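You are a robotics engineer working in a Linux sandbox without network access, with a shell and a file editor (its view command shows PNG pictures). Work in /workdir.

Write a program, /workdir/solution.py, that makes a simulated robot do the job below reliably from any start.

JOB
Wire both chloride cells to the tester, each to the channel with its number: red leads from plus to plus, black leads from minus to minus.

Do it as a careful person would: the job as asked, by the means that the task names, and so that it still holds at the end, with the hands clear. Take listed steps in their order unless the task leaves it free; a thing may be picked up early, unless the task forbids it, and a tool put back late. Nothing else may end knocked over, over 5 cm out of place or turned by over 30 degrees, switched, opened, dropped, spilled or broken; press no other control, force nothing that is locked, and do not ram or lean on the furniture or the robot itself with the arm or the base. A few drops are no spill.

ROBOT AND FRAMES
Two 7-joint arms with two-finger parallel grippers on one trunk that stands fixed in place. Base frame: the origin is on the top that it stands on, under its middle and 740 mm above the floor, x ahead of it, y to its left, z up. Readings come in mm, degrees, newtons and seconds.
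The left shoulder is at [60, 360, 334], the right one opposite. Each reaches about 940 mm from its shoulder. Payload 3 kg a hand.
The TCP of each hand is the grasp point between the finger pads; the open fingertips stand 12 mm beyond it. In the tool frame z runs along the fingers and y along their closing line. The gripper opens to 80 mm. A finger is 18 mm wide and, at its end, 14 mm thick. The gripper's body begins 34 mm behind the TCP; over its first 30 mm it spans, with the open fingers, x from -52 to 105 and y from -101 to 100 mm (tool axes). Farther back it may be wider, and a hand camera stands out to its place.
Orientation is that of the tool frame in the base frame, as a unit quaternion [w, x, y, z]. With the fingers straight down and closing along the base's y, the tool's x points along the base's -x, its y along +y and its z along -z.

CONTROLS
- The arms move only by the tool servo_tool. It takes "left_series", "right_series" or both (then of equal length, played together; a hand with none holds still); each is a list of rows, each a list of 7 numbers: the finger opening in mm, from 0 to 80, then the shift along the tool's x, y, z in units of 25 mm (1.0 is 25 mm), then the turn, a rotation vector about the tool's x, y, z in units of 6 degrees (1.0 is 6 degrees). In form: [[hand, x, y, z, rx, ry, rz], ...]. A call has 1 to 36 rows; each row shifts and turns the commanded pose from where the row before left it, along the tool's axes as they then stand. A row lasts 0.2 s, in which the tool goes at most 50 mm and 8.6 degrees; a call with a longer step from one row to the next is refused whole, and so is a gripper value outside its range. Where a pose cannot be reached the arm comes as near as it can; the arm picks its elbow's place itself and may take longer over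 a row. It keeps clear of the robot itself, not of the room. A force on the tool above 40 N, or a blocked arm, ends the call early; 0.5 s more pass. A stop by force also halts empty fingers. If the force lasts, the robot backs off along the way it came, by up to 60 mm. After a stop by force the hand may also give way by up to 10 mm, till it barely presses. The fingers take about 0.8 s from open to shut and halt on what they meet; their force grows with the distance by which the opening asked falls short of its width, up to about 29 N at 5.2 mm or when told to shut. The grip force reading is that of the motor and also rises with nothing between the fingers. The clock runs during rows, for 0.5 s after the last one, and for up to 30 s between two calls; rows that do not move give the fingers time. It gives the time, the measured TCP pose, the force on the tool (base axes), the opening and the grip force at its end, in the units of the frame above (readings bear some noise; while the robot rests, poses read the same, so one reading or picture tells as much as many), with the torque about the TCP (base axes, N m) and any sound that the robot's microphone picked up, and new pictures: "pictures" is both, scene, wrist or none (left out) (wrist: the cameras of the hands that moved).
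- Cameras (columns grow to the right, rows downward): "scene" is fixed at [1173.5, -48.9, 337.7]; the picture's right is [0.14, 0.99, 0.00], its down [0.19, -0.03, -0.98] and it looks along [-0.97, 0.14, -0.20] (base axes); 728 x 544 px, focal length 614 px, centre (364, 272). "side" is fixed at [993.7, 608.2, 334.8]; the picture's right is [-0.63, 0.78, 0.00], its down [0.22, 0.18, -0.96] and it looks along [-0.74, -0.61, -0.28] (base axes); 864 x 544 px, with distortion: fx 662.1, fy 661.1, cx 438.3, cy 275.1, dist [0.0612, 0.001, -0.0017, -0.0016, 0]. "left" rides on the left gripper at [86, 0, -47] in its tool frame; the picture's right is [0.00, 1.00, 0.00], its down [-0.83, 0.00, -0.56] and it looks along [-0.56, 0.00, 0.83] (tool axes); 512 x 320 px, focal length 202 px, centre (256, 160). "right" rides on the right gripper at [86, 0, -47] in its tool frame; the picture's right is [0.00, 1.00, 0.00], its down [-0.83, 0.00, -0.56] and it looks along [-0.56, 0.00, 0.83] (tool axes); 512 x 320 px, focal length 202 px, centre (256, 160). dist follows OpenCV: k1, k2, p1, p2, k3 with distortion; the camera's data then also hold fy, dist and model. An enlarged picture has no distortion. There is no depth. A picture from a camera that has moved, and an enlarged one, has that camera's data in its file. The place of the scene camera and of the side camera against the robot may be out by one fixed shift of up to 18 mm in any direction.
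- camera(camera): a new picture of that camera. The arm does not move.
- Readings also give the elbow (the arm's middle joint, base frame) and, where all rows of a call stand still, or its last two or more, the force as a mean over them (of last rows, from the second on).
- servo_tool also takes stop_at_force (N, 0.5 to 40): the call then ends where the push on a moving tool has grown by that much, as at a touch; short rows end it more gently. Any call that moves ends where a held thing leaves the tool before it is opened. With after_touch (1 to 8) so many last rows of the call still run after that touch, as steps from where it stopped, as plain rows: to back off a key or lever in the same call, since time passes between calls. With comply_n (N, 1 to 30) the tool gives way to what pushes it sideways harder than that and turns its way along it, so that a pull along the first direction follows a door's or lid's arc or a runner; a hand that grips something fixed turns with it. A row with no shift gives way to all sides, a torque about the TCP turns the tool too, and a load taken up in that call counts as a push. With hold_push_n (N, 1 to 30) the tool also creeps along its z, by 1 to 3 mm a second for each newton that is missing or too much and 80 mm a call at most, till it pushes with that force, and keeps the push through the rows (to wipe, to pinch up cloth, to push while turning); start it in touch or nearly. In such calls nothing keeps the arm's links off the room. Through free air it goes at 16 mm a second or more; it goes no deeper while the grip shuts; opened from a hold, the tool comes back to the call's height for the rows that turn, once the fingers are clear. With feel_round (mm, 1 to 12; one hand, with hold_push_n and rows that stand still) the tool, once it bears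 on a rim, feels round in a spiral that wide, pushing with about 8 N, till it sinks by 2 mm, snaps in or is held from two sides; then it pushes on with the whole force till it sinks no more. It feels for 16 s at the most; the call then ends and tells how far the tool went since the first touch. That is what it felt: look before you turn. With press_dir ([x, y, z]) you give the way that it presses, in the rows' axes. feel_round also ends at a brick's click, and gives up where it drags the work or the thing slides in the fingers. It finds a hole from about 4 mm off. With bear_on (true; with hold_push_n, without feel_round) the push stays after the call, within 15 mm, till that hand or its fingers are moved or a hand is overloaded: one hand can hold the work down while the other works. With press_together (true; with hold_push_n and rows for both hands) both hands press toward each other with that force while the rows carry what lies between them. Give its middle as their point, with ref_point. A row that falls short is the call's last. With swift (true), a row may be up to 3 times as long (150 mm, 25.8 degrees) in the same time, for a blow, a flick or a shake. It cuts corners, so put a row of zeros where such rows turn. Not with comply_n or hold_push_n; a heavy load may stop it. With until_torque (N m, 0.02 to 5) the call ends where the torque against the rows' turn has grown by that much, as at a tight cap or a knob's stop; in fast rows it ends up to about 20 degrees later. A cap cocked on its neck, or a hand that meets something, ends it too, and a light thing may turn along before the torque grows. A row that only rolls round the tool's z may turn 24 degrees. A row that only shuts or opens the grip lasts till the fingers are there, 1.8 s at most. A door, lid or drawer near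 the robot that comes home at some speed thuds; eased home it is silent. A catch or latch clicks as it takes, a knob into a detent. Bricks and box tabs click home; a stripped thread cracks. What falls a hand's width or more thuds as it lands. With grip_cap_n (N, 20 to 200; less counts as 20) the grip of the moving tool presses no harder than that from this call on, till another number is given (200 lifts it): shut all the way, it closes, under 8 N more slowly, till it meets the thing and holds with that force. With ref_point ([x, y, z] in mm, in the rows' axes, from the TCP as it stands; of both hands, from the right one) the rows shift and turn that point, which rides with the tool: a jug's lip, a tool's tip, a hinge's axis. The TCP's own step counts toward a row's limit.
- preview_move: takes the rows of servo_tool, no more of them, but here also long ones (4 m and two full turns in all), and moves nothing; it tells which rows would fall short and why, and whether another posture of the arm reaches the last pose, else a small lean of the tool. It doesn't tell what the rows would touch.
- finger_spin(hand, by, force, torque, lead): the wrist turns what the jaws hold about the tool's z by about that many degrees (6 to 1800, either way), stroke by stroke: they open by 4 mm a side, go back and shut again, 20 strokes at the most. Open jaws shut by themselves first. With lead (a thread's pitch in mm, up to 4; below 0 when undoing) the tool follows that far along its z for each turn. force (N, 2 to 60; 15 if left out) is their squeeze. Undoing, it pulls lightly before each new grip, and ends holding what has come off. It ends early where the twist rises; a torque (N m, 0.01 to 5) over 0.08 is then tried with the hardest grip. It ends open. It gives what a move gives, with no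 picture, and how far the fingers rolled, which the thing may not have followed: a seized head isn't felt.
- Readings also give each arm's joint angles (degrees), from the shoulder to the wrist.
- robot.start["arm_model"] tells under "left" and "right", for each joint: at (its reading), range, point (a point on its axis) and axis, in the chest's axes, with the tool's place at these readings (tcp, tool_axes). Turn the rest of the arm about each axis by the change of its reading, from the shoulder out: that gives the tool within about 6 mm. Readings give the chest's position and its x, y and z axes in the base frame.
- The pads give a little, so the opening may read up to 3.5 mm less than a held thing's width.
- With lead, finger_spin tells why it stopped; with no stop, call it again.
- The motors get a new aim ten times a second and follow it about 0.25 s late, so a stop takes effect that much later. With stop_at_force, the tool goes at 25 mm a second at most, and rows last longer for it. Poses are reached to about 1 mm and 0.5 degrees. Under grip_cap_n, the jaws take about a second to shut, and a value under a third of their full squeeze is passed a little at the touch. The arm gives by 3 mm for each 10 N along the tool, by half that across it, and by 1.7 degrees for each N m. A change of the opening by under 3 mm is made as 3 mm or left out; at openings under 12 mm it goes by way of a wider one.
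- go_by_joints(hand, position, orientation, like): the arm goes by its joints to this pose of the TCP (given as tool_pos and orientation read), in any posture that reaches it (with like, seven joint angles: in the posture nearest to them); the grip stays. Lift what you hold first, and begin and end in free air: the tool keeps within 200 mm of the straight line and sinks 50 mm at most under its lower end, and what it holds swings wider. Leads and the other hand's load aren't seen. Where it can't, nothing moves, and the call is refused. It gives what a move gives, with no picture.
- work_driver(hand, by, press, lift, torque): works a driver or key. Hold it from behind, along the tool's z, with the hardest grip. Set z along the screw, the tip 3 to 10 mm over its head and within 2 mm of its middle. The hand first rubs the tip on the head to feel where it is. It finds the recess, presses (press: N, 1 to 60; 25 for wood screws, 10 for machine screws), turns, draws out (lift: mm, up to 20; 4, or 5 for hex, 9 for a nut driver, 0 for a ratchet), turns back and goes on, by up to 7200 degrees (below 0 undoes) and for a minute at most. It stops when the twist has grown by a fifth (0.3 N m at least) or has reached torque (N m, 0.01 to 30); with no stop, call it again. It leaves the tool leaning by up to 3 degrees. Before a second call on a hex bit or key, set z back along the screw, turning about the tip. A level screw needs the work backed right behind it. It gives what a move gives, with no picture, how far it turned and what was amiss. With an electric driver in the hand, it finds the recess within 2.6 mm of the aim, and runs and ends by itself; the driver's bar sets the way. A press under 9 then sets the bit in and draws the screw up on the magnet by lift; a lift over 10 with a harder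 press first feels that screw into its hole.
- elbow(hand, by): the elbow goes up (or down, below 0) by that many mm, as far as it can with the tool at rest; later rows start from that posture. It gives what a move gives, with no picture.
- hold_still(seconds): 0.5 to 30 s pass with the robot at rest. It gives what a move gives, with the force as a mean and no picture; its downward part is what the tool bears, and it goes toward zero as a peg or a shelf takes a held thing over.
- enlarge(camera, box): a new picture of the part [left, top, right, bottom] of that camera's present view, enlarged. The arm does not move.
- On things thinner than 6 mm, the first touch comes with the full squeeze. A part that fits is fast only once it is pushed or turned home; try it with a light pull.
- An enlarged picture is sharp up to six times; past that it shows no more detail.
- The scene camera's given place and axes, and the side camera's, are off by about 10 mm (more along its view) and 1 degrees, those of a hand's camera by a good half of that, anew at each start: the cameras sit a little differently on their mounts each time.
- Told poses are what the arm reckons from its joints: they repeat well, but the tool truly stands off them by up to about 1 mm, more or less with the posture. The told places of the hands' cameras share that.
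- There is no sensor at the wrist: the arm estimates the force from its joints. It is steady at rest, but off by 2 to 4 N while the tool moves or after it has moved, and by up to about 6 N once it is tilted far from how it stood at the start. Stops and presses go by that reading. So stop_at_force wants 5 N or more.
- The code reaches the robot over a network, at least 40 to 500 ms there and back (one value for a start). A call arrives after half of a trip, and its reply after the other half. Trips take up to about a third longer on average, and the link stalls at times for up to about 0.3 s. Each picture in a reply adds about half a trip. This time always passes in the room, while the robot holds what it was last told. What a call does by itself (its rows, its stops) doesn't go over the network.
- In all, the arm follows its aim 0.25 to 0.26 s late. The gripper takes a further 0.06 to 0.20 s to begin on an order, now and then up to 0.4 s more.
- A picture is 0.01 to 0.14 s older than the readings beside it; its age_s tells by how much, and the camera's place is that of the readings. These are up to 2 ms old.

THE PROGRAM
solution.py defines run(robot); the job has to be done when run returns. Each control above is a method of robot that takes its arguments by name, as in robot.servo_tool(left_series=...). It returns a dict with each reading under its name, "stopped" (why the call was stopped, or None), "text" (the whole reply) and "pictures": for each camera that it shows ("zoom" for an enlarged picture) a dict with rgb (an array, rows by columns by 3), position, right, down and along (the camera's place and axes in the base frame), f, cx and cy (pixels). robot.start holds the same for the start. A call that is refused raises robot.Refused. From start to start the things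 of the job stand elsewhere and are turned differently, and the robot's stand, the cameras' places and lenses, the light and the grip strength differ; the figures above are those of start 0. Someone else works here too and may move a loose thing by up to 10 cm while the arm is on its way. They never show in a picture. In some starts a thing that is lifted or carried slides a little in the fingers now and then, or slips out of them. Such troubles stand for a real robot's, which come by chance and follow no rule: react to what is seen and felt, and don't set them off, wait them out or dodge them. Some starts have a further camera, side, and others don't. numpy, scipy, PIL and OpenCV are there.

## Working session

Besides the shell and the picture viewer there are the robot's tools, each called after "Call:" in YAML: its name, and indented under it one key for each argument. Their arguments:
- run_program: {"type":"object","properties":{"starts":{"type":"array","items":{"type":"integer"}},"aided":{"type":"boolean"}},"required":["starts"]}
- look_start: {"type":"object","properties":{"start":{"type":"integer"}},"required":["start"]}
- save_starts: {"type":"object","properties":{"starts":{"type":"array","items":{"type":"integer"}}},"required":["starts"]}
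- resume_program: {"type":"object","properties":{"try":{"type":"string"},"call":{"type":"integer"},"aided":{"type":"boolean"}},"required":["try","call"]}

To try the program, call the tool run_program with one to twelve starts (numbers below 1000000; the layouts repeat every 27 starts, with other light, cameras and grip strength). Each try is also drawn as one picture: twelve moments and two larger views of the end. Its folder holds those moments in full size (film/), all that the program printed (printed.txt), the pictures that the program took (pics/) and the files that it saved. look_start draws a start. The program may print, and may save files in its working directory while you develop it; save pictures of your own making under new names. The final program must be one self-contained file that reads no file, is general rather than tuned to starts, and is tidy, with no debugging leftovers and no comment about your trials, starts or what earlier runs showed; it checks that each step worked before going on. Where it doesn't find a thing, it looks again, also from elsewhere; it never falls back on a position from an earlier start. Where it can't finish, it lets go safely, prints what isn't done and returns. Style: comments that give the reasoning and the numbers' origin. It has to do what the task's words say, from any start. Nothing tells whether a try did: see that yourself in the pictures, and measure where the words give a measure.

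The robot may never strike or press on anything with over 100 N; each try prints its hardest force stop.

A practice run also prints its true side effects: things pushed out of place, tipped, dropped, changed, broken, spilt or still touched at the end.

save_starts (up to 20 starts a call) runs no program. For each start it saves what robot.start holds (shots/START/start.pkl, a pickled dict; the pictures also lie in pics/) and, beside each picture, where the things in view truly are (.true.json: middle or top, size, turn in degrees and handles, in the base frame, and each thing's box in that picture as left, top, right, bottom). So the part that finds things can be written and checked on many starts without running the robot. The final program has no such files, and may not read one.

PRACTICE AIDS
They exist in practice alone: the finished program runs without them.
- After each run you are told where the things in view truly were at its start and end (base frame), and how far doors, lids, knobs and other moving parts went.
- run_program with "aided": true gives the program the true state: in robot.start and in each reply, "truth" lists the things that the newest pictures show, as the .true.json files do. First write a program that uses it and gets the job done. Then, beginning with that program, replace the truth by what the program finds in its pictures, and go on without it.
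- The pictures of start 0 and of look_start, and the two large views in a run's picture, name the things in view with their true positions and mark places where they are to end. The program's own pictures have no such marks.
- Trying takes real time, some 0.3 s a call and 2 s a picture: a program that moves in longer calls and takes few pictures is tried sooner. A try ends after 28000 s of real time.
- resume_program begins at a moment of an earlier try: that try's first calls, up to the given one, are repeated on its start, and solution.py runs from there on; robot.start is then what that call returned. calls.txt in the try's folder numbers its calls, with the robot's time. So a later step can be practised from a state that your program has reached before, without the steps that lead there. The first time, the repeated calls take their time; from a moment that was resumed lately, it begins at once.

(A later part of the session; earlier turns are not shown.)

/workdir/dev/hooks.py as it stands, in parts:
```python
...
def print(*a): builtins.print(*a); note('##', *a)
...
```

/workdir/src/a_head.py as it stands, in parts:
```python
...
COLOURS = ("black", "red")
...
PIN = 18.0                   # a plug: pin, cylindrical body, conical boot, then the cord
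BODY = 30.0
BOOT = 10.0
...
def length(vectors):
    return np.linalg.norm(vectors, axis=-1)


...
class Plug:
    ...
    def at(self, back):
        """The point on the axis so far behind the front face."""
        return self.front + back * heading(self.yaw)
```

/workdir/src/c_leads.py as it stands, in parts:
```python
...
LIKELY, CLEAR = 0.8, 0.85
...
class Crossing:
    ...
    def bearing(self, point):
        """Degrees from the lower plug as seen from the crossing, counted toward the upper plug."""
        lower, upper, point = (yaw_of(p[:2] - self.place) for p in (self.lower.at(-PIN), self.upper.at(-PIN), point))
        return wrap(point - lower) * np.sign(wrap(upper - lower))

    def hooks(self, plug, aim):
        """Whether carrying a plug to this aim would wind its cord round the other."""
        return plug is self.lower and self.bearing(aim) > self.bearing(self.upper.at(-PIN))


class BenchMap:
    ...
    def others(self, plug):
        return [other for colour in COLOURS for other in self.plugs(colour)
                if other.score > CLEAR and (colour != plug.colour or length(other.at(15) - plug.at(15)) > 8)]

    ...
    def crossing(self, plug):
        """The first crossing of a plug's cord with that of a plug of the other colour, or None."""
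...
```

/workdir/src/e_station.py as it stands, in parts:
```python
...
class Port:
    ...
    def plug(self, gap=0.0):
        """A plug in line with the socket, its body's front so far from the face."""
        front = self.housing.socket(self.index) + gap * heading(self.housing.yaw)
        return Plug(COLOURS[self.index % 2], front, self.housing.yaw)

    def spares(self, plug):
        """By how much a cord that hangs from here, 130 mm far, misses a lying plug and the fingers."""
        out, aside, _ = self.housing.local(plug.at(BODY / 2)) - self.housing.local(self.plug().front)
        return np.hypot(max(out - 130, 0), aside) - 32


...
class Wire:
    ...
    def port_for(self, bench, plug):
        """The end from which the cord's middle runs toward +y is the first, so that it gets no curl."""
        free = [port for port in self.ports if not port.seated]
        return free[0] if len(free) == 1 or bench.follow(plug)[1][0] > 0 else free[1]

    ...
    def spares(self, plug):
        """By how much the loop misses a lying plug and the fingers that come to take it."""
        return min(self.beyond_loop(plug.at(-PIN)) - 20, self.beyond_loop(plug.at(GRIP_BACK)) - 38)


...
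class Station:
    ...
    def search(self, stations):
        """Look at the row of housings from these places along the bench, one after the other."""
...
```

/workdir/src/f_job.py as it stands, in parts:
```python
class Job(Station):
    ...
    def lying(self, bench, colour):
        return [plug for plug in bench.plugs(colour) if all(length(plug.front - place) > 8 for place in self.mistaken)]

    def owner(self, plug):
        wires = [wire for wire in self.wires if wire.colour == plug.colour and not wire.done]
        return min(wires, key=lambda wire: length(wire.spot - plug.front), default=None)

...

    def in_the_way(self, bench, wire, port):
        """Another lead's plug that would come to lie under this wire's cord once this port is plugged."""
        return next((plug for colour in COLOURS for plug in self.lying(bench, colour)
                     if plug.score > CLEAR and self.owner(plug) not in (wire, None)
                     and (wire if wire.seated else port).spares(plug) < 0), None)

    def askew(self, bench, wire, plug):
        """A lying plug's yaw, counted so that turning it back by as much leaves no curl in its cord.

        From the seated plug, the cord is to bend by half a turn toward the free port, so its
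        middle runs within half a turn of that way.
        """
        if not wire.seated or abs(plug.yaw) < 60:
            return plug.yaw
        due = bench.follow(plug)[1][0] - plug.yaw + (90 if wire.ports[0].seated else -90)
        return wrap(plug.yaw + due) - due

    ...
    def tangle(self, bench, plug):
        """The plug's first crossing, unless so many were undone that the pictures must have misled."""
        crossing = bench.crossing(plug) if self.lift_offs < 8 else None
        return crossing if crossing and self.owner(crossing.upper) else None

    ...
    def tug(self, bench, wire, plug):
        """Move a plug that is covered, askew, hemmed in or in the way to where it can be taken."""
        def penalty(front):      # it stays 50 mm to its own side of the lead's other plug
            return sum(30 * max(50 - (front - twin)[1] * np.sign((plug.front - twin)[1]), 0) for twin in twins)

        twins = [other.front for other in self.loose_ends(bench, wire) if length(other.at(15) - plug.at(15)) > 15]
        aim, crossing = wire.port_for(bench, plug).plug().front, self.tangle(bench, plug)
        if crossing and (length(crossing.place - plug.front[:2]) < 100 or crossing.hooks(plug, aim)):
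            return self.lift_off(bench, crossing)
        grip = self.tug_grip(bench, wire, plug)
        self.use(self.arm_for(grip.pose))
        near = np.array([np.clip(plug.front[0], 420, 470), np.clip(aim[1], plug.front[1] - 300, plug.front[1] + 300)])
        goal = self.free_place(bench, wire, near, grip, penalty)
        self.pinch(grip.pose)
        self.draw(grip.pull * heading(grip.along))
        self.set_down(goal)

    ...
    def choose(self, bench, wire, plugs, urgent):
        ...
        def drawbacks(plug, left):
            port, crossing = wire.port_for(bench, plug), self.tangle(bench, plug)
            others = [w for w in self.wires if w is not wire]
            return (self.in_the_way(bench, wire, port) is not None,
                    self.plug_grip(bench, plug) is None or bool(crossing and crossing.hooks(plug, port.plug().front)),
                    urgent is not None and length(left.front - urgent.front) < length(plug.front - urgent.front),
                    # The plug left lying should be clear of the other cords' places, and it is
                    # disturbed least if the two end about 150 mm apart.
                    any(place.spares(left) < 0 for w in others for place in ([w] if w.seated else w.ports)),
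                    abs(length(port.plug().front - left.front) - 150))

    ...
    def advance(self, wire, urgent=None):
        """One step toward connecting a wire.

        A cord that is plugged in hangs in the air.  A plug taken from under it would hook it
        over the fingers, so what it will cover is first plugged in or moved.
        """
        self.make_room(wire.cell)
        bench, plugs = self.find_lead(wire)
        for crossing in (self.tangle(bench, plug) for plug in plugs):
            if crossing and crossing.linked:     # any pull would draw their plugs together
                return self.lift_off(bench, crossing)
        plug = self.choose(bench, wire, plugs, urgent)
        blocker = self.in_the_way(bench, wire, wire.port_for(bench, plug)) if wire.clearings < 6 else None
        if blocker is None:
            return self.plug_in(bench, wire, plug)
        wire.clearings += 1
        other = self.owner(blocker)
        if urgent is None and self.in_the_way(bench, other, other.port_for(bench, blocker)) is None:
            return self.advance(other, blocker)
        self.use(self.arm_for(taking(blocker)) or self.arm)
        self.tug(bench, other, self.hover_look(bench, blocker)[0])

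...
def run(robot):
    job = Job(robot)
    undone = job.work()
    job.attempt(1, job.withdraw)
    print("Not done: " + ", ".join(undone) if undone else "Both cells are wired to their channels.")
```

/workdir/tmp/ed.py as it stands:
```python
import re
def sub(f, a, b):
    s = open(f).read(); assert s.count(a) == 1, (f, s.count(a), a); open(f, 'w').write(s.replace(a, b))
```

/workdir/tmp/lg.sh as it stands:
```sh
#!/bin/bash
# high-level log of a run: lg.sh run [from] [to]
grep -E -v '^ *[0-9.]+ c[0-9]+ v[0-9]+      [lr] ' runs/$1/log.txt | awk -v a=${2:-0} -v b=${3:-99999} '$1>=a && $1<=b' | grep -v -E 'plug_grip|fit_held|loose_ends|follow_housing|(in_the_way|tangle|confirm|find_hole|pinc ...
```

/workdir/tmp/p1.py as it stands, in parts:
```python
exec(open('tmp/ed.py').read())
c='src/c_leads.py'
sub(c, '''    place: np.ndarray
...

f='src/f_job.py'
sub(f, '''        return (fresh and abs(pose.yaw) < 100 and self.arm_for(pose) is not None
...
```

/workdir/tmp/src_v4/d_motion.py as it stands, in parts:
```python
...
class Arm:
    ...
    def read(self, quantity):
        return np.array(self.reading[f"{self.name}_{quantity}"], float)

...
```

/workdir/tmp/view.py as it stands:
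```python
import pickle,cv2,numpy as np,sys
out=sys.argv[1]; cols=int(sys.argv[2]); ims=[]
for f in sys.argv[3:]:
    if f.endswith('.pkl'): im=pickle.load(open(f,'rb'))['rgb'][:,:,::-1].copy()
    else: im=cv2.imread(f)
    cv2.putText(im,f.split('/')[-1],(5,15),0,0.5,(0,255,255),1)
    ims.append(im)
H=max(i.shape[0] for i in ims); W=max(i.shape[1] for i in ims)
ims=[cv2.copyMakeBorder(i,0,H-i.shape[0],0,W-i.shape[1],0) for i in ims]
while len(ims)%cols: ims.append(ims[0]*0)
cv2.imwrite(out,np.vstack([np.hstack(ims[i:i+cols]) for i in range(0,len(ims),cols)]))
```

View /workdir/tmp/o.png

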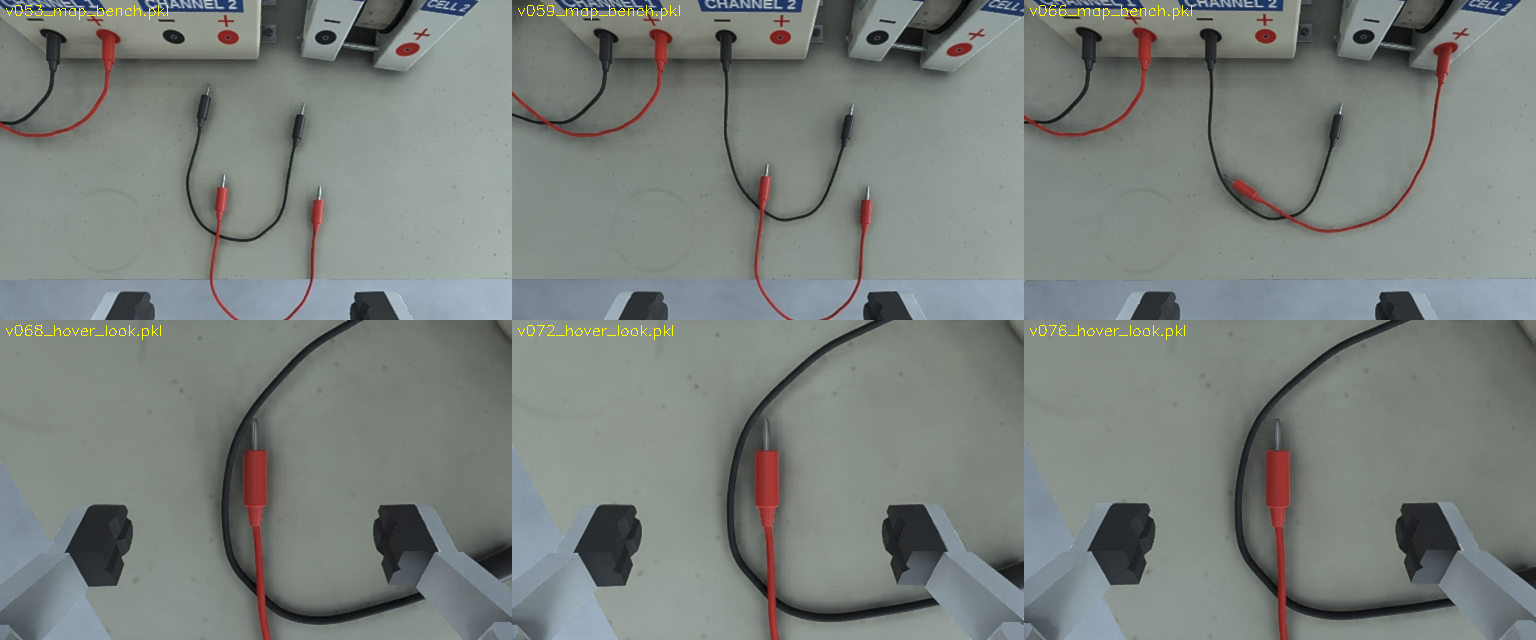

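```bash
cd /workdir; grep 'limit at' runs/0{18,19,20,23,24}_*/log.txt | cut -c1-150; echo; grep -h 'nudge<pinch' runs/0{18,19,20,23,24}_*/log.txt | python -c "
import sys,re,collections
c=collections.Counter();d=collections.Counter()
for l in sys.stdin:
    m=re.search(r'y(-?[\d.]+) l(-?[\d.]+)',l); k=(int(abs(float(m[1]))//30*30),round(float(m[2])/20)*20); c[k]+=1; d[k]+='limit at' in l
for k in sorted(c): print(k,c[k],d[k])"; tmp/lg.sh 024_start56 45 9999 170 | grep -B12 -A10 '## connect' | cut -c1-170
```

```text
runs/018_start1/log.txt: 616.1 c343 v78      l move<drag 10 [224.  -68.  129.4] y12.3 l34.6 w45.0 F [-2.8  1.9 -1.2] stopped in row 10 (left hand): th
runs/018_start1/log.txt: 632.0 c355 v83 drag [H[ 237.8 -144.3   -0.8], H[ 230.9 -111.5   12.5]] !! the left hand was stopped: stopped in row 10 (left 
runs/018_start1/log.txt: 632.0 c355 v83 put_back [H[ 237.  -142.4   -1.7]] !! the left hand was stopped: stopped in row 10 (left hand): the force on t
runs/019_start10/log.txt: 183.8 c118 v37      r nudge<pinch 7 [ 432.6 -235.7   14.4] y21.7 l19.9 w24.1 F [ 2.7 -2.4  2.4] stopped in row 6 (right hand
runs/019_start10/log.txt: 196.0 c124 v37      r move<travel<map_bench 8 [ 429.9 -144.9   82. ] y2.9 l25.6 w61.2 F [-7.3 -8.5 -2.7] stopped in row 3 (r
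runs/019_start10/log.txt: 196.0 c124 v37 find_lead [Wire(cell 1 plus)] !! the right hand was stopped: stopped in row 3 (right hand): the force on the 
runs/019_start10/log.txt: 196.0 c124 v37 ## connect: the right hand was stopped: stopped in row 3 (right hand): the force on the tool passed its limit
runs/019_start10/log.txt: 199.7 c125 v37      r move<travel<map_bench 8 [ 430.4 -153.7   96.2] y4.8 l29.2 w74.5 F [-8.6 -7.9 -3. ] stopped in row 4 (r
runs/019_start10/log.txt: 199.7 c125 v37 find_lead [Wire(cell 1 plus)] !! the right hand was stopped: stopped in row 4 (right hand): the force on the 
runs/019_start10/log.txt: 199.7 c125 v37 ## connect: the right hand was stopped: stopped in row 4 (right hand): the force on the tool passed its limit
runs/019_start15/log.txt: 426.3 c246 v69      l move<travel<inspect 8 [412.6 432.7  76.7] y-5.6 l41.0 w16.7 F [ -2.  -10.6  -1.8] stopped in row 8 (le
runs/019_start15/log.txt: 426.3 c246 v69 inspect [cell 2 plus] !! the left hand was stopped: stopped in row 8 (left hand): the force on the tool passe
runs/019_start15/log.txt: 426.3 c246 v69 confirm [Wire(channel 2 plus), cell 2 plus] !! the left hand was stopped: stopped in row 8 (left hand): the f
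runs/019_start15/log.txt: 426.3 c246 v69 ## confirm: the left hand was stopped: stopped in row 8 (left hand): the force on the tool passed its limit a
runs/019_start15/log.txt: 436.4 c252 v72      l move<travel<inspect 14 [366.6 150.3  73.6] y-3.7 l41.6 w21.7 F [-3.6 15.5 -3.2] stopped in row 9 (left
runs/019_start15/log.txt: 436.4 c252 v72 inspect [cell 1 plus] !! the left hand was stopped: stopped in row 9 (left hand): the force on the tool passe
runs/019_start15/log.txt: 436.4 c252 v72 confirm [Wire(cell 1 plus), cell 1 plus] !! the left hand was stopped: stopped in row 9 (left hand): the forc
runs/019_start15/log.txt: 436.4 c252 v72 ## confirm: the left hand was stopped: stopped in row 9 (left hand): the force on the tool passed its limit a
runs/019_start15/log.txt: 438.9 c253 v72      l move<travel<inspect 4 [372.4 151.1  71.4] y-1.6 l42.1 w21.7 F [-6.9 14.8 -1.6] stopped in row 4 (left 
runs/019_start15/log.txt: 438.9 c253 v72 inspect [channel 1 plus] !! the left hand was stopped: stopped in row 4 (left hand): the force on the tool pa
runs/019_start15/log.txt: 438.9 c253 v72 confirm [Wire(cell 1 plus), channel 1 plus] !! the left hand was stopped: stopped in row 4 (left hand): the f
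runs/019_start15/log.txt: 438.9 c253 v72 ## confirm: the left hand was stopped: stopped in row 4 (left hand): the force on the tool passed its limit a
runs/019_start15/log.txt: 441.1 c254 v72      l move<travel<inspect 11 [365.1 145.6  68.4] y-1.5 l43.1 w21.6 F [-5.4 15.9 -1.9] stopped in row 3 (left
runs/019_start15/log.txt: 441.1 c254 v72 inspect [cell 1 minus] !! the left hand was stopped: stopped in row 3 (left hand): the force on the tool pass
runs/019_start15/log.txt: 441.1 c254 v72 confirm [Wire(cell 1 minus), cell 1 minus] !! the left hand was stopped: stopped in row 3 (left hand): the fo
runs/019_start15/log.txt: 441.1 c254 v72 ## confirm: the left hand was stopped: stopped in row 3 (left hand): the force on the tool passed its limit a
runs/019_start15/log.txt: 443.3 c255 v72      l move<travel<inspect 5 [366.1 145.6  68.9] y-1.0 l43.6 w21.6 F [-2.9 14.2 -3.1] stopped in row 3 (left 
runs/019_start15/log.txt: 443.3 c255 v72 inspect [channel 1 minus] !! the left hand was stopped: stopped in row 3 (left hand): the force on the tool p
runs/019_start15/log.txt: 443.3 c255 v72 confirm [Wire(cell 1 minus), channel 1 minus] !! the left hand was stopped: stopped in row 3 (left hand): the
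runs/019_start15/log.txt: 443.3 c255 v72 ## confirm: the left hand was stopped: stopped in row 3 (left hand): the force on the tool passed its limit a
runs/019_start15/log.txt: 459.5 c268 v80      l move<travel<inspect 14 [370.7 129.2  74.1] y-3.8 l40.6 w21.8 F [ 0.4 15.6 -3.9] stopped in row 10 (lef
runs/019_start15/log.txt: 459.5 c268 v80 inspect [cell 1 plus] !! the left hand was stopped: stopped in row 10 (left hand): the force on the tool pass
runs/019_start15/log.txt: 459.5 c268 v80 confirm [Wire(cell 1 plus), cell 1 plus] !! the left hand was stopped: stopped in row 10 (left hand): the for
runs/019_start15/log.txt: 459.5 c268 v80 ## confirm: the left hand was stopped: stopped in row 10 (left hand): the force on the tool passed its limit 
runs/019_start15/log.txt: 461.8 c269 v80      l move<travel<inspect 3 [388.9 131.8  75.4] y-1.5 l41.0 w21.7 F [-4.3 15.1 -5.4] stopped in row 3 (left 
runs/019_start15/log.txt: 461.8 c269 v80 inspect [channel 1 plus] !! the left hand was stopped: stopped in row 3 (left hand): the force on the tool pa
runs/019_start15/log.txt: 461.8 c269 v80 confirm [Wire(cell 1 plus), channel 1 plus] !! the left hand was stopped: stopped in row 3 (left hand): the f
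runs/019_start15/log.txt: 461.8 c269 v80 ## confirm: the left hand was stopped: stopped in row 3 (left hand): the force on the tool passed its limit a
runs/019_start15/log.txt: 463.9 c270 v80      l move<travel<inspect 11 [380.8 126.5  69.1] y-2.4 l41.6 w21.6 F [-2.3 17.9 -2.4] stopped in row 3 (left
runs/019_start15/log.txt: 463.9 c270 v80 inspect [cell 1 minus] !! the left hand was stopped: stopped in row 3 (left hand): the force on the tool pass
runs/019_start15/log.txt: 463.9 c270 v80 confirm [Wire(cell 1 minus), cell 1 minus] !! the left hand was stopped: stopped in row 3 (left hand): the fo
runs/019_start15/log.txt: 463.9 c270 v80 ## confirm: the left hand was stopped: stopped in row 3 (left hand): the force on the tool passed its limit a
runs/019_start15/log.txt: 465.8 c271 v80      l move<travel<inspect 4 [381.2 124.9  69.9] y-2.7 l41.8 w21.6 F [-3.1 14.9 -4.4] stopped in row 3 (left 
runs/019_start15/log.txt: 465.8 c271 v80 inspect [channel 1 minus] !! the left hand was stopped: stopped in row 3 (left hand): the force on the tool p
runs/019_start15/log.txt: 465.8 c271 v80 confirm [Wire(cell 1 minus), channel 1 minus] !! the left hand was stopped: stopped in row 3 (left hand): the
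runs/019_start15/log.txt: 465.8 c271 v80 ## confirm: the left hand was stopped: stopped in row 3 (left hand): the force on the tool passed its limit a
runs/019_start15/log.txt: 505.4 c297 v91      l move<travel<inspect 14 [366.3 102.5  76.3] y-5.8 l40.8 w16.4 F [-0.1  6.  -1.8] stopped in row 10 (lef
runs/019_start15/log.txt: 505.4 c297 v91 inspect [cell 1 plus] !! the left hand was stopped: stopped in row 10 (left hand): the force on the tool pass
runs/019_start15/log.txt: 505.4 c297 v91 confirm [Wire(cell 1 plus), cell 1 plus] !! the left hand was stopped: stopped in row 10 (left hand): the for
runs/019_start15/log.txt: 505.4 c297 v91 ## confirm: the left hand was stopped: stopped in row 10 (left hand): the force on the tool passed its limit 
runs/019_start15/log.txt: 510.5 c301 v93      l move<travel<inspect 10 [385.5  99.2  74.9] y-1.3 l41.0 w15.3 F [-3.   9.6 -2.7] stopped in row 4 (left
runs/019_start15/log.txt: 510.5 c301 v93 inspect [cell 1 minus] !! the left hand was stopped: stopped in row 4 (left hand): the force on the tool pass
runs/019_start15/log.txt: 510.5 c301 v93 confirm [Wire(cell 1 minus), cell 1 minus] !! the left hand was stopped: stopped in row 4 (left hand): the fo
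runs/019_start15/log.txt: 510.5 c301 v93 ## confirm: the left hand was stopped: stopped in row 4 (left hand): the force on the tool passed its limit a
runs/019_start15/log.txt: 513.4 c302 v93      l move<travel<inspect 4 [387.3  99.3  73.1] y-1.5 l40.8 w16.0 F [-0.8  8.7 -1.9] stopped in row 4 (left 
runs/019_start15/log.txt: 513.4 c302 v93 inspect [channel 1 minus] !! the left hand was stopped: stopped in row 4 (left hand): the force on the tool p
runs/019_start15/log.txt: 513.4 c302 v93 confirm [Wire(cell 1 minus), channel 1 minus] !! the left hand was stopped: stopped in row 4 (left hand): the
runs/019_start15/log.txt: 513.4 c302 v93 ## confirm: the left hand was stopped: stopped in row 4 (left hand): the force on the tool passed its limit a
runs/019_start6/log.txt: 392.1 c240 v54      r move<travel<set_down 8 [ 401.9 -154.    50.4] y0.3 l39.2 w11.2 F [ 4.7  7.3 -2.6] stopped in row 8 (rig
runs/019_start6/log.txt: 396.1 c243 v54 lay_back [map[3], Wire(cell 1 plus), cell 1 plus] !! the right hand was stopped: stopped in row 8 (right hand)
runs/019_start6/log.txt: 396.1 c243 v54 ## connect: the right hand was stopped: stopped in row 8 (right hand): the force on the tool passed its limit 
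runs/019_start6/log.txt: 518.6 c306 v82      r move<travel<pinch 8 [ 369.2 -147.9   73. ] y-0.7 l38.8 w24.1 F [1.6 1.9 2.5] stopped in row 8 (right ha
runs/019_start6/log.txt: 518.6 c306 v82 pinch [Pose([ 358.1 -149.7   15. ] y-2 l40), [2, 25]] !! the right hand was stopped: stopped in row 8 (right h
runs/019_start6/log.txt: 518.6 c306 v82 tug [map[2, 43, 43, 45], Wire(cell 1 plus), Plug(r [ 417.1 -151.6] 178 s1.00), cell 1 plus] !! the right hand 
runs/019_start6/log.txt: 518.6 c306 v82 ## connect: the right hand was stopped: stopped in row 8 (right hand): the force on the tool passed its limit 
runs/019_start6/log.txt: 628.7 c376 v100      l nudge<pinch 7 [339.1 435.1  15. ] y6.1 l20.2 w23.6 F [-1.9 -1.  -0.6] stopped in row 6 (left hand): th
runs/019_start6/log.txt: 727.5 c443 v122      r move<travel<inspect 12 [ 399.9 -283.8   99.3] y1.6 l40.2 w80.0 F [-0.5  0.2  3.1] stopped in row 12 (r
runs/019_start6/log.txt: 727.5 c443 v122 inspect [cell 1 minus] !! the right hand was stopped: stopped in row 12 (right hand): the force on the tool p
runs/019_start6/log.txt: 727.5 c443 v122 confirm [Wire(cell 1 minus), cell 1 minus] !! the right hand was stopped: stopped in row 12 (right hand): the
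runs/019_start6/log.txt: 727.5 c443 v122 ## confirm: the right hand was stopped: stopped in row 12 (right hand): the force on the tool passed its limi
runs/019_start6/log.txt: 746.8 c455 v128      r move<travel<pinch 10 [ 390.3 -301.9   52.2] y-8.5 l21.2 w23.9 F [-1.6  1.1  2.8] stopped in row 10 (ri
runs/019_start6/log.txt: 746.8 c455 v128 pinch [Pose([ 393.5 -297.6   14.4] y-9 l20), [2, 25]] !! the right hand was stopped: stopped in row 10 (right
runs/019_start6/log.txt: 746.8 c455 v128 tug [map[], Wire(cell 1 plus), Plug(r [ 414.2 -305.6] 156 s0.82), cell 1 plus] !! the right hand was stopped:
runs/019_start6/log.txt: 746.8 c455 v128 ## connect: the right hand was stopped: stopped in row 10 (right hand): the force on the tool passed its limi
runs/019_start6/log.txt: 787.1 c476 v137      r move<travel<hover_look 11 [ 358.8 -312.   100.4] y-39.0 l40.1 w79.6 F [ 0.2 -0.8  1.3] stopped in row 
runs/019_start6/log.txt: 787.1 c476 v137 hover_look [map[], Plug(r [ 335.4 -279.5] -42 s0.93)] !! the right hand was stopped: stopped in row 11 (right
runs/019_start6/log.txt: 787.1 c476 v137 ## connect: the right hand was stopped: stopped in row 11 (right hand): the force on the tool passed its limi
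runs/019_start6/log.txt: 793.5 c479 v138      r move<travel<hover_look 10 [ 399.4 -302.6  109.4] y26.1 l38.7 w79.8 F [-0.8 -0.7  1.8] stopped in row 1
runs/019_start6/log.txt: 793.5 c479 v138 hover_look [map[], Plug(r [ 395.4 -329.1] 174 s0.76)] !! the right hand was stopped: stopped in row 10 (right
runs/019_start6/log.txt: 793.5 c479 v138 ## connect: the right hand was stopped: stopped in row 10 (right hand): the force on the tool passed its limi
runs/019_start6/log.txt: 892.6 c540 v167      r move<travel<hover_look 9 [ 363.6 -250.2   98.7] y0.6 l39.0 w79.8 F [-1.6 -0.2  2.8] stopped in row 9 (
runs/019_start6/log.txt: 892.6 c540 v167 hover_look [map[], Plug(b [ 348.5 -270.5] 90 s0.82)] !! the right hand was stopped: stopped in row 9 (right h
runs/019_start6/log.txt: 892.6 c540 v167 ## connect: the right hand was stopped: stopped in row 9 (right hand): the force on the tool passed its limit
runs/019_start6/log.txt: 982.6 c591 v184      l move<travel<hover_look 20 [ 367.  -221.3  107.6] y-0.4 l39.6 w77.3 F [-2.3  4.5  0.3] stopped in row 1
runs/019_start6/log.txt: 982.6 c591 v184 hover_look [map[], Plug(r [ 316.4 -296.3] 36 s0.76)] !! the left hand was stopped: stopped in row 19 (left ha
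runs/019_start6/log.txt: 982.6 c591 v184 ## connect: the left hand was stopped: stopped in row 19 (left hand): the force on the tool passed its limit 
runs/019_start6/log.txt:1019.4 c608 v191      l move<travel<hover_look 21 [ 337.3 -301.1  144.2] y-0.7 l30.3 w80.0 F [-0.5  2.2  1. ] stopped in row 2
runs/019_start6/log.txt:1019.4 c608 v191 hover_look [map[], Plug(r [ 360.2 -319.6] 156 s0.91)] !! the left hand was stopped: stopped in row 21 (left h
runs/019_start6/log.txt:1019.4 c608 v191 ## connect: the left hand was stopped: stopped in row 21 (left hand): the force on the tool passed its limit 
runs/023_start2/log.txt: 876.5 c421 v124      r move<let_go<pinch 4 [623.2 -96.7  17.5] y-92.1 l40.1 w19.0 F [-1.2  0.3  0.1] stopped in row 3 (right 
runs/023_start2/log.txt: 876.5 c421 v124 pinch [Pose([616.9 -93.9  15. ] y-91 l40)] !! the right hand was stopped: stopped in row 3 (right hand): the 
runs/023_start2/log.txt: 876.5 c421 v124 tug [, Wire(cell 1 plus), Plug(r [621.  -86.2] -121 s1.00)] !! the right hand was stopped: stopped in row 3 (
runs/023_start2/log.txt: 876.5 c421 v124 ## connect: the right hand was stopped: stopped in row 3 (right hand): the force on the tool passed its limit
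runs/023_start2/log.txt:1059.7 c518 v164      r nudge<pinch 8 [ 469.8 -251.3   14.5] y17.5 l19.9 w24.4 F [-1.  -1.1  1.8] stopped in row 7 (right hand
runs/023_start34/log.txt: 175.5 c105 v35      r nudge<pinch 8 [ 467.  -114.3   14.9] y-70.3 l40.0 w24.3 F [-0.3 -2.4  0.9] stopped in row 8 (right han
runs/024_start54/log.txt: 308.8 c160 v49      l nudge<pinch 8 [478.8  -3.8  14.8] y91.2 l39.9 w24.5 F [-0.5  1.1  3.3] stopped in row 7 (left hand): t

(0, 0) 1 0
(0, 20) 36 3
(0, 40) 286 0
(30, 0) 2 0
(30, 20) 40 0
(30, 40) 150 0
(60, 20) 26 0
(60, 40) 26 1
(90, 0) 2 0
(90, 20) 7 0
(90, 40) 4 1
 350.1 c179 v56 find_lead [Wire(channel 2 minus)] -> [, [Plug(b [ 459.4 -154.2] 78 s0.96)]]
 350.1 c179 v56 tangle [, Plug(b [ 459.4 -154.2] 78 s0.96)] -> X(red on top at [ 469.2 -110.4])
 350.1 c179 v56 choose [, Wire(channel 2 minus), [Plug(b [ 459.4 -154.2] 78 s0.96)], Plug(b [ 459.4 -154.2] 78 s0.96)] -> Plug(b [ 459.4 -154.2] 78 s0.96)
 354.2 c181 v57 hover_look [, Plug(b [ 459.4 -154.2] 78 s0.96)] -> [Plug(b [ 458.  -151.5] 75 s1.00), True]
 354.2 c181 v57 tangle [, Plug(b [ 458.  -151.5] 75 s1.00)] -> X(red on top at [ 469.3 -110.3])
 373.5 c188 v59 line_up [channel 2 minus, [10.8 -0.  20.7]] -> [15.1 -0.2 24.2]
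 400.0 c206 v62 find_lead [Wire(cell 1 plus)] -> [, [Plug(r [334.1  67.4] -96 s0.95)]]
 400.0 c206 v62 choose [, Wire(cell 1 plus), [Plug(r [334.1  67.4] -96 s0.95)], None] -> Plug(r [334.1  67.4] -96 s0.95)
 404.2 c208 v63 hover_look [, Plug(r [334.1  67.4] -96 s0.95)] -> [Plug(r [334.1  67.4] -96 s0.95), True]
 404.2 c208 v63 tug_grip [, Wire(cell 1 plus), Plug(r [334.1  67.4] -96 s0.95)] -> Grip(Pose([ 389.6 -110.5   15. ] y-39 l40) b190 y0 p98)
 404.2 c208 v63 free_place [, Wire(cell 1 plus), [420.  -86.8], Grip(Pose([ 389.6 -110.5   15. ] y-39 l40) b190 y0 p98), ] -> Pose([558.8 -86.8  15. ] y0 l40)
 434.7 c216 v63 tug [, Wire(cell 1 plus), Plug(r [334.1  67.4] -96 s0.95)] !! the right hand was stopped: stopped in row 9 (right hand): the force on the tool changed by 
 434.7 c216 v63 ## connect: the right hand was stopped: stopped in row 9 (right hand): the force on the tool changed by as much as was asked; the commanded pose now lies 
 439.8 c220 v65 find_lead [Wire(cell 1 plus)] -> [, [Plug(r [345.4 -91.5] -42 s0.99)]]
 439.8 c220 v65 choose [, Wire(cell 1 plus), [Plug(r [345.4 -91.5] -42 s0.99)], None] -> Plug(r [345.4 -91.5] -42 s0.99)
 443.3 c222 v66 hover_look [, Plug(r [345.4 -91.5] -42 s0.99)] -> [Plug(r [346.1 -93.1] -39 s1.00), True]
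 443.3 c222 v66 tug_grip [, Wire(cell 1 plus), Plug(r [346.1 -93.1] -39 s1.00)] -> Grip(Pose([ 385.8 -125.4   15. ] y-39 l40) b50 y0 p0)
 443.3 c222 v66 free_place [, Wire(cell 1 plus), [420.  -86.8], Grip(Pose([ 385.8 -125.4   15. ] y-39 l40) b50 y0 p0), ] -> Pose([474.8 -86.8  15. ] y0 l40)
 464.8 c229 v66 tug [, Wire(cell 1 plus), Plug(r [346.1 -93.1] -39 s1.00)] -> None
 467.2 c231 v67 find_lead [Wire(cell 1 plus)] -> [, [Plug(r [437.7 -49.4] -54 s1.00)]]
 467.2 c231 v67 choose [, Wire(cell 1 plus), [Plug(r [437.7 -49.4] -54 s1.00)], None] -> Plug(r [437.7 -49.4] -54 s1.00)
 470.9 c233 v68 hover_look [, Plug(r [437.7 -49.4] -54 s1.00)] -> [Plug(r [437.8 -51.6] -52 s1.00), True]
 485.6 c240 v70 line_up [channel 1 plus, [13.4  0.3 22.7]] -> [13.7  0.5 22.9]
```

```bash
cd /workdir; tmp/lg.sh 024_start56 120 352 150 | grep -E 'lift_off|tug \[|line_up|in_the_way|free_place' | cut -c1-170; python - <<'E'
import glob,subprocess
fs=sorted(glob.glob('runs/024_start56/v*_map_bench.pkl'))[5:17]
subprocess.run(['python','tmp/view.py','tmp/o.png','4',*fs])
import cv2; im=cv2.imread('tmp/o.png'); cv2.imwrite('tmp/o.png',cv2.resize(im,None,fx=.8,fy=.8,interpolation=cv2.INTER_AREA))
E
```

```text
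 125.5 c71 v27 free_place [, Wire(channel 2 minus), [409.5 -89.    6.5], Grip(Pose([423.5 -25.6  14.4] y-8 l20) b18 y0 p0), ] -> Pose([ 465.6 -117.   
 146.4 c78 v27 lift_off [, X(black on top at [497.4 -37.2] LINKED)] -> None
 150.0 c80 v28 in_the_way [, Wire(cell 1 minus), channel 1 minus] -> Plug(r [ 459.5 -193. ] 30 s1.00)
 177.2 c91 v32 line_up [cell 1 plus, [13.8 -0.1 23.1]] -> [13.5  0.4 22.9]
 225.8 c115 v38 line_up [channel 1 minus, [13.7  0.2 22.8]] -> [13.9  0.4 23. ]
 256.0 c133 v42 in_the_way [, Wire(cell 1 plus), channel 1 plus] -> Plug(b [ 442.8 -135.6] 24 s0.96)
 301.4 c154 v48 line_up [cell 2 minus, [13.3 -0.3 22.9]] -> [12.5  0.3 22.3]
 323.5 c167 v51 in_the_way [, Wire(cell 1 plus), channel 1 plus] -> Plug(b [ 459.4 -154.2] 78 s0.96)
```

View /workdir/tmp/o.png

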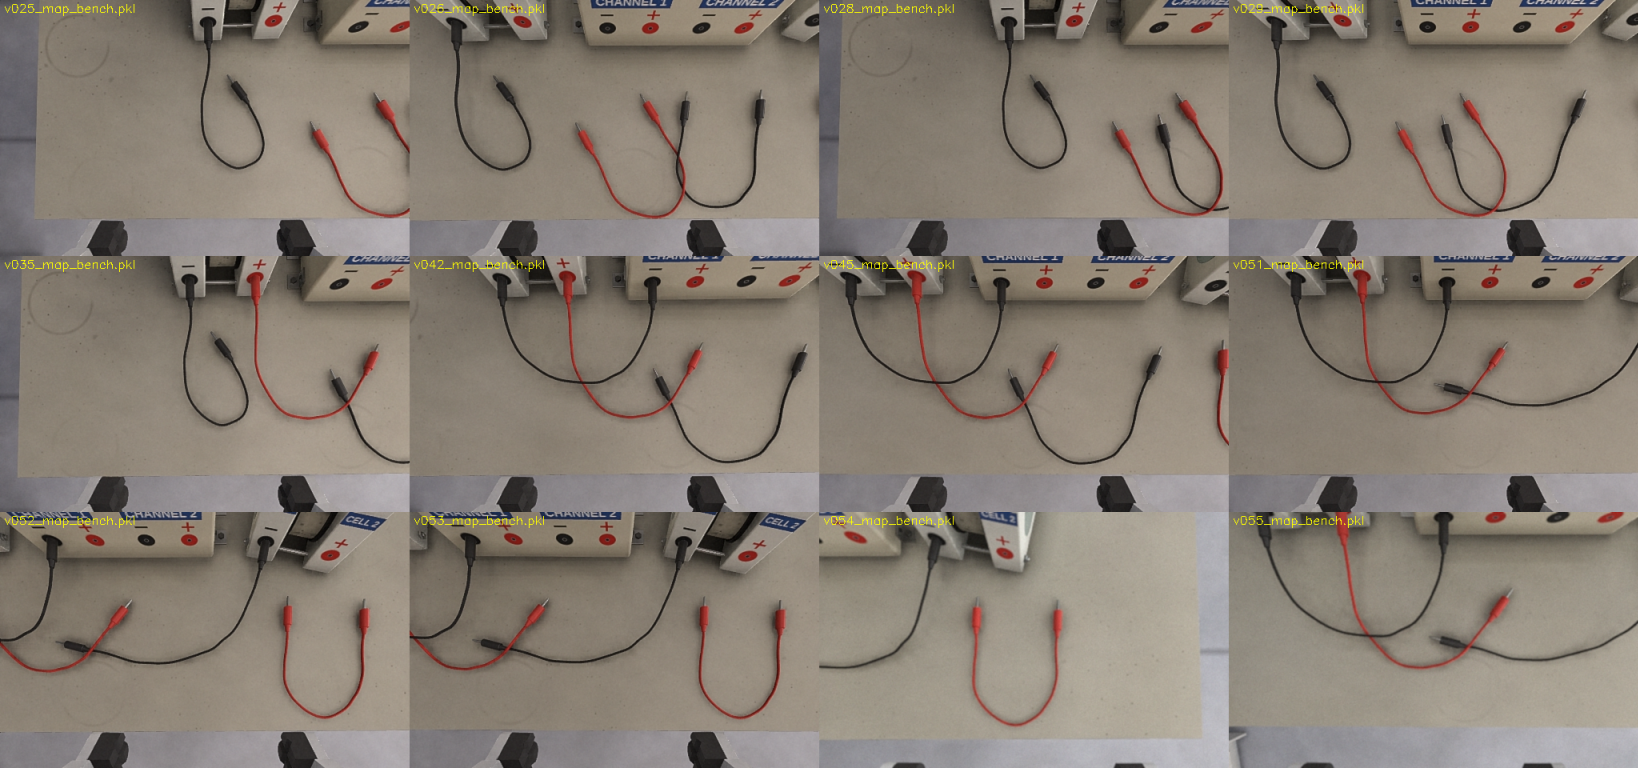

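```bash
cd /workdir; for s in 2 29 83 58 61 54; do echo == $s; tmp/lg.sh 024_start$s 45 9999 150 | grep -E 'lift_off|tug \[|tug_grip|line_up|##' | sed -E 's/Wire\(([a-z 0-9]*)\)/\1/; s/, \[[-0-9. ]*\]\] -> .*//' | cut -c1-7,16-140; done
```

```text
== 2
  98.3 line_up [cell 1 minus
 132.6 tug_grip [, channel 2 minus, Plug(b [410.2 -22.6] -8 s1.00)] -> Grip(Pose([423.7 -24.6  14.4] y-8 l20) b18 y-0 p0)
 155.1 lift_off [, X(black on top at [498. -37.] LINKED)] -> None
 186.9 line_up [cell 1 plus
 236.3  line_up [channel 1 minus
 313.9  line_up [cell 2 minus
 354.0  tug_grip [, cell 1 plus, Plug(r [396.5 -55.2] -34 s1.00)] -> Grip(Pose([412.1 -65.9  15. ] y-34 l40) b18 y-0 p0)
 377.7  lift_off [, X(red on top at [ 476.1 -113.3])] -> None
 377.7  tug [, channel 2 minus, Plug(b [ 469.  -156.6] 80 s1.00)] -> None
 406.7  line_up [channel 2 minus
 455.2  line_up [channel 1 plus
 514.6  line_up [cell 2 plus
 565.0  line_up [channel 2 plus
 620.8  ## Both cells are wired to their channels.
== 29
  80.4 line_up [cell 1 minus
 109.9 tug_grip [, channel 2 minus, Plug(b [410.7 -23.4] -8 s1.00)] -> Grip(Pose([424.2 -25.4  14.4] y-8 l20) b18 y-0 p0)
 130.0 lift_off [, X(black on top at [497.8 -37.1] LINKED)] -> None
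 156.9 line_up [cell 1 plus
 197.6  line_up [channel 1 minus
 262.8  line_up [cell 2 minus
 320.7  tug_grip [, cell 1 plus, Plug(r [395.1 -54.1] -35 s1.00)] -> Grip(Pose([410.6 -64.8  15. ] y-35 l40) b18 y0 p0)
 342.2  lift_off [, X(red on top at [ 479.1 -112.4])] -> None
 342.2  tug [, channel 2 minus, Plug(b [ 467.6 -155.4] 76 s1.00)] -> None
 366.9  line_up [channel 2 minus
 410.2  line_up [channel 1 plus
 462.3  line_up [cell 2 plus
 504.9  line_up [channel 2 plus
 553.1 1 ## Both cells are wired to their channels.
== 83
  89.7 line_up [cell 1 minus
 124.1 tug_grip [, channel 2 minus, Plug(b [407.5 -29.5] 0 s0.92)] -> Grip(Pose([421.1 -29.5  14.4] y0 l20) b18 y0 p0)
 144.9 lift_off [, X(black on top at [498.1 -37. ] LINKED)] -> None
 174.7 line_up [cell 1 plus
 220.8  line_up [channel 1 minus
 335.5  line_up [cell 2 minus
 376.9  tug_grip [, cell 1 plus, Plug(r [392.1 -51.9] -36 s1.00)] -> Grip(Pose([407.4 -62.8  15. ] y-21 l40) b18 y0 p0)
 400.6  lift_off [, X(red on top at [ 474.2 -113.3])] -> None
 400.6  tug [, channel 2 minus, Plug(b [ 468.  -156.6] 82 s1.00)] -> None
 427.7  line_up [channel 2 minus
 478.2  line_up [channel 1 plus
 536.3  line_up [cell 2 plus
 579.7  line_up [channel 2 plus
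 636.0  ## Both cells are wired to their channels.
== 58
 100.7 line_up [channel 1 minus
 144.3 line_up [cell 1 minus
 187.3  line_up [channel 1 plus
 235.3  line_up [cell 1 plus
 300.9  line_up [channel 2 minus
 352.7  line_up [channel 2 plus
 382.8  tug_grip [, channel 2 minus, Plug(b [492.7   2.1] -62 s1.00)] -> Grip(Pose([514.2 -38.7  14.4] y-65 l20) b50 y0 p36)
 404.1  tug [, channel 2 minus, Plug(b [492.7   2.1] -62 s1.00)] -> None
 429.1  line_up [cell 2 minus
 477.2  line_up [cell 2 plus
 521.9  ## Both cells are wired to their channels.
== 61
 119.3 line_up [cell 1 minus
 206.5  line_up [cell 1 plus
 251.2  line_up [channel 1 minus
 290.7  tug_grip [, cell 1 plus, Plug(r [393.5 -21. ] -30 s1.00)] -> Grip(Pose([458.3 -60.8  14.4] y-35 l20) b80 y-0 p0)
 313.6  tug [, cell 1 plus, Plug(r [393.5 -21. ] -30 s1.00)] -> None
 319.8  tug_grip [, cell 1 plus, Plug(r [494.8 -43.3] -37 s1.00)] -> Grip(Pose([506.5 -50.6  14.4] y-52 l20) b18 y0 p26)
 345.4  tug [, cell 1 plus, Plug(r [494.8 -43.3] -37 s1.00)] -> None
 368.2  line_up [channel 1 plus
 437.9  line_up [channel 2 minus
 481.8  line_up [cell 2 minus
 533.7  line_up [cell 2 plus
 563.7  tug_grip [, channel 2 plus, Plug(r [375.4 276.5] -42 s0.98)] -> Grip(Pose([395.4 258.8  15. ] y-27 l40) b26 y0 p16)
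 590.1  tug [, channel 2 plus, Plug(r [375.4 276.5] -42 s0.98)] -> None
 617.7  line_up [channel 2 plus
 684.9 4 ## Both cells are wired to their channels.
== 54
 110.3 line_up [cell 1 minus
 158.8 line_up [channel 1 minus
 209.9  line_up [channel 1 plus
 266.3  line_up [cell 2 minus
 321.9  line_up [channel 2 minus
 356.8  tug_grip [, cell 1 plus, Plug(r [383.8 -42.6] 12 s1.00)] -> Grip(Pose([429.3 -34.1  14.4] y27 l20) b50 y0 p46)
 382.3  tug [, cell 1 plus, Plug(r [383.8 -42.6] 12 s1.00)] -> None
 407.6  line_up [cell 1 plus
 466.3  line_up [channel 2 plus
 516.2  line_up [cell 2 plus
 574.4  ## Both cells are wired to their channels.
```

```bash
cd /workdir; python - <<'E'
import glob,subprocess
fs=sorted(glob.glob('runs/024_start58/v*_map_bench.pkl'))[6:]
fs=fs[:9]
subprocess.run(['python','tmp/view.py','tmp/o.png','3',*fs])
import cv2; im=cv2.imread('tmp/o.png'); cv2.imwrite('tmp/o.png',cv2.resize(im,None,fx=.85,fy=.85,interpolation=cv2.INTER_AREA))
E
ls runs/024_start58/film | tail -4
```

```text
08_277s.png
09_350s.png
10_436s.png
11_522s.png
```

View /workdir/tmp/o.png

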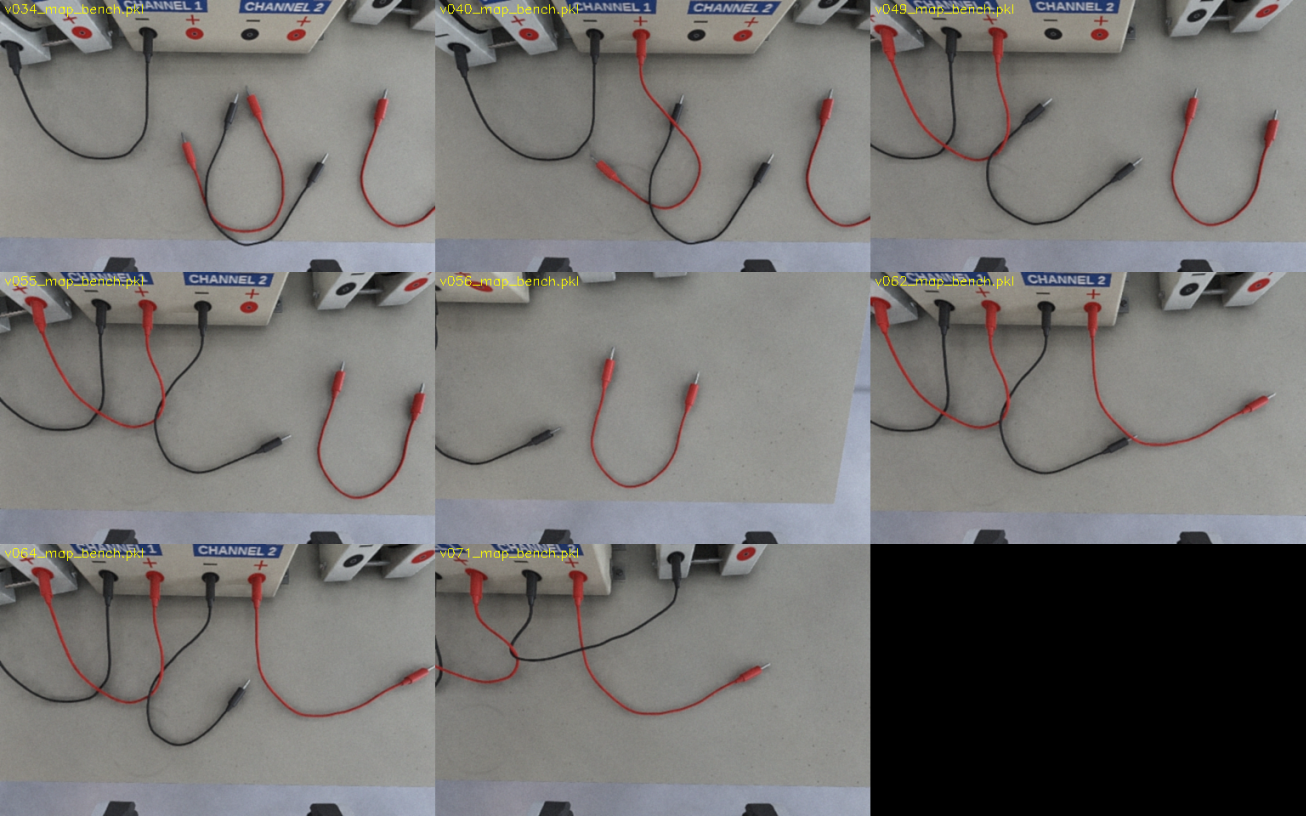

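```bash
cd /workdir; rm -rf tmp/src_v5; cp -r src tmp/src_v5; cat > tmp/p2.py <<'E'
exec(open('tmp/ed.py').read())
c='src/c_leads.py'; f='src/f_job.py'
sub(c, '''        """Whether carrying a plug to this aim would wind its cord round the other."""
        return plug is self.lower and self.bearing(aim) > self.bearing(self.upper.at(-PIN))
''', '''        """Whether carrying a plug of the lower lead to this aim would wind its cord round the other.

        That happens if it passes over the upper plug, or lifts the upper cord right behind it.
        """
        beyond = self.bearing(aim) > self.bearing(self.upper.at(-PIN))
        if plug is self.lower:
            return beyond or length(self.place - plug.front[:2]) < 2 * (BODY + BOOT)
        return plug.colour == self.lower.colour and not beyond
''')
sub(f, '''        if crossing and (length(crossing.place - plug.front[:2]) < 100 or crossing.hooks(plug, aim)):
''', '''        if crossing and crossing.hooks(plug, aim):
''')
s=open(f).read(); i=s.index('    def in_the_way(self'); j=s.index('    def askew(self')
open(f,'w').write(s[:i]+'''    def in_the_way(self, bench, wire, plug, ends=()):
        """Another lead's plug that would be caught under this plug's cord once it is plugged in.

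        ends are all loose plugs of the wire's lead.
        """
        port = wire.port_for(bench, plug)
        covered = [other for other in bench.others(plug) if self.owner(other) not in (wire, None)
                   and other in self.trusted([other]) and (wire if wire.seated else port).spares(other) < 0]
        crossings = [self.tangle(bench, end) for end in ends if end is not plug]
        return next(iter(covered + [c.upper for c in crossings if c and c.hooks(plug, port.plug().front)]), None)

'''+s[j:])
sub(f, '''        covered = [other for other in bench.others(plug) if self.owner(other) not in (wire, None)
                   and other in self.trusted([other]) and (wire if wire.seated else port).spares(other) < 0]
''', '''        covered = [other for colour in COLOURS for other in self.lying(bench, colour) if other.score > CLEAR
                   and self.owner(other) not in (wire, None) and (wire if wire.seated else port).spares(other) < 0]
''')
sub(f, "return (self.in_the_way(bench, wire, port) is not None,", "return (self.in_the_way(bench, wire, plug, plugs) is not None,")
sub(f, "self.in_the_way(bench, wire, wire.port_for(bench, plug)) if wire", "self.in_the_way(bench, wire, plug, plugs) if wire")
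sub(f, "self.in_the_way(bench, other, other.port_for(bench, blocker)) is None", "self.in_the_way(bench, other, blocker) is None")
E
python tmp/p2.py; ./build.sh; sed -n '/def choose/,/def connect/p' src/f_job.py
```

```text
1854 solution.py
    def choose(self, bench, wire, plugs, urgent):
        """Which of a lead's two loose plugs goes in first; urgent is one that is in the way, if any."""
        def drawbacks(plug, left):
            port, crossing = wire.port_for(bench, plug), self.tangle(bench, plug)
            others = [w for w in self.wires if w is not wire]
            return (self.in_the_way(bench, wire, plug, plugs) is not None,
                    self.plug_grip(bench, plug) is None or bool(crossing and crossing.hooks(plug, port.plug().front)),
                    urgent is not None and length(left.front - urgent.front) < length(plug.front - urgent.front),
                    # The plug left lying should be clear of the other cords' places, and it is
                    # disturbed least if the two end about 150 mm apart.
                    any(place.spares(left) < 0 for w in others for place in ([w] if w.seated else w.ports)),
                    abs(length(port.plug().front - left.front) - 150))

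        return min(zip(plugs, plugs[::-1]), key=lambda pair: drawbacks(*pair))[0] if len(plugs) == 2 else plugs[0]

    def advance(self, wire, urgent=None):
        """One step toward connecting a wire.

        A cord that is plugged in hangs in the air.  A plug taken from under it would hook it
        over the fingers, so what it will cover is first plugged in or moved.
        """
        self.make_room(wire.cell)
        bench, plugs = self.find_lead(wire)
        for crossing in (self.tangle(bench, plug) for plug in plugs):
            if crossing and crossing.linked:     # any pull would draw their plugs together
                return self.lift_off(bench, crossing)
        plug = self.choose(bench, wire, plugs, urgent)
        blocker = self.in_the_way(bench, wire, plug, plugs) if wire.clearings < 6 else None
        if blocker is None:
            return self.plug_in(bench, wire, plug)
        wire.clearings += 1
        other = self.owner(blocker)
        if urgent is None and self.in_the_way(bench, other, blocker) is None:
            return self.advance(other, blocker)
        self.use(self.arm_for(taking(blocker)) or self.arm)
        self.tug(bench, other, self.hover_look(bench, blocker)[0])

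    def connect(self, wire):
```

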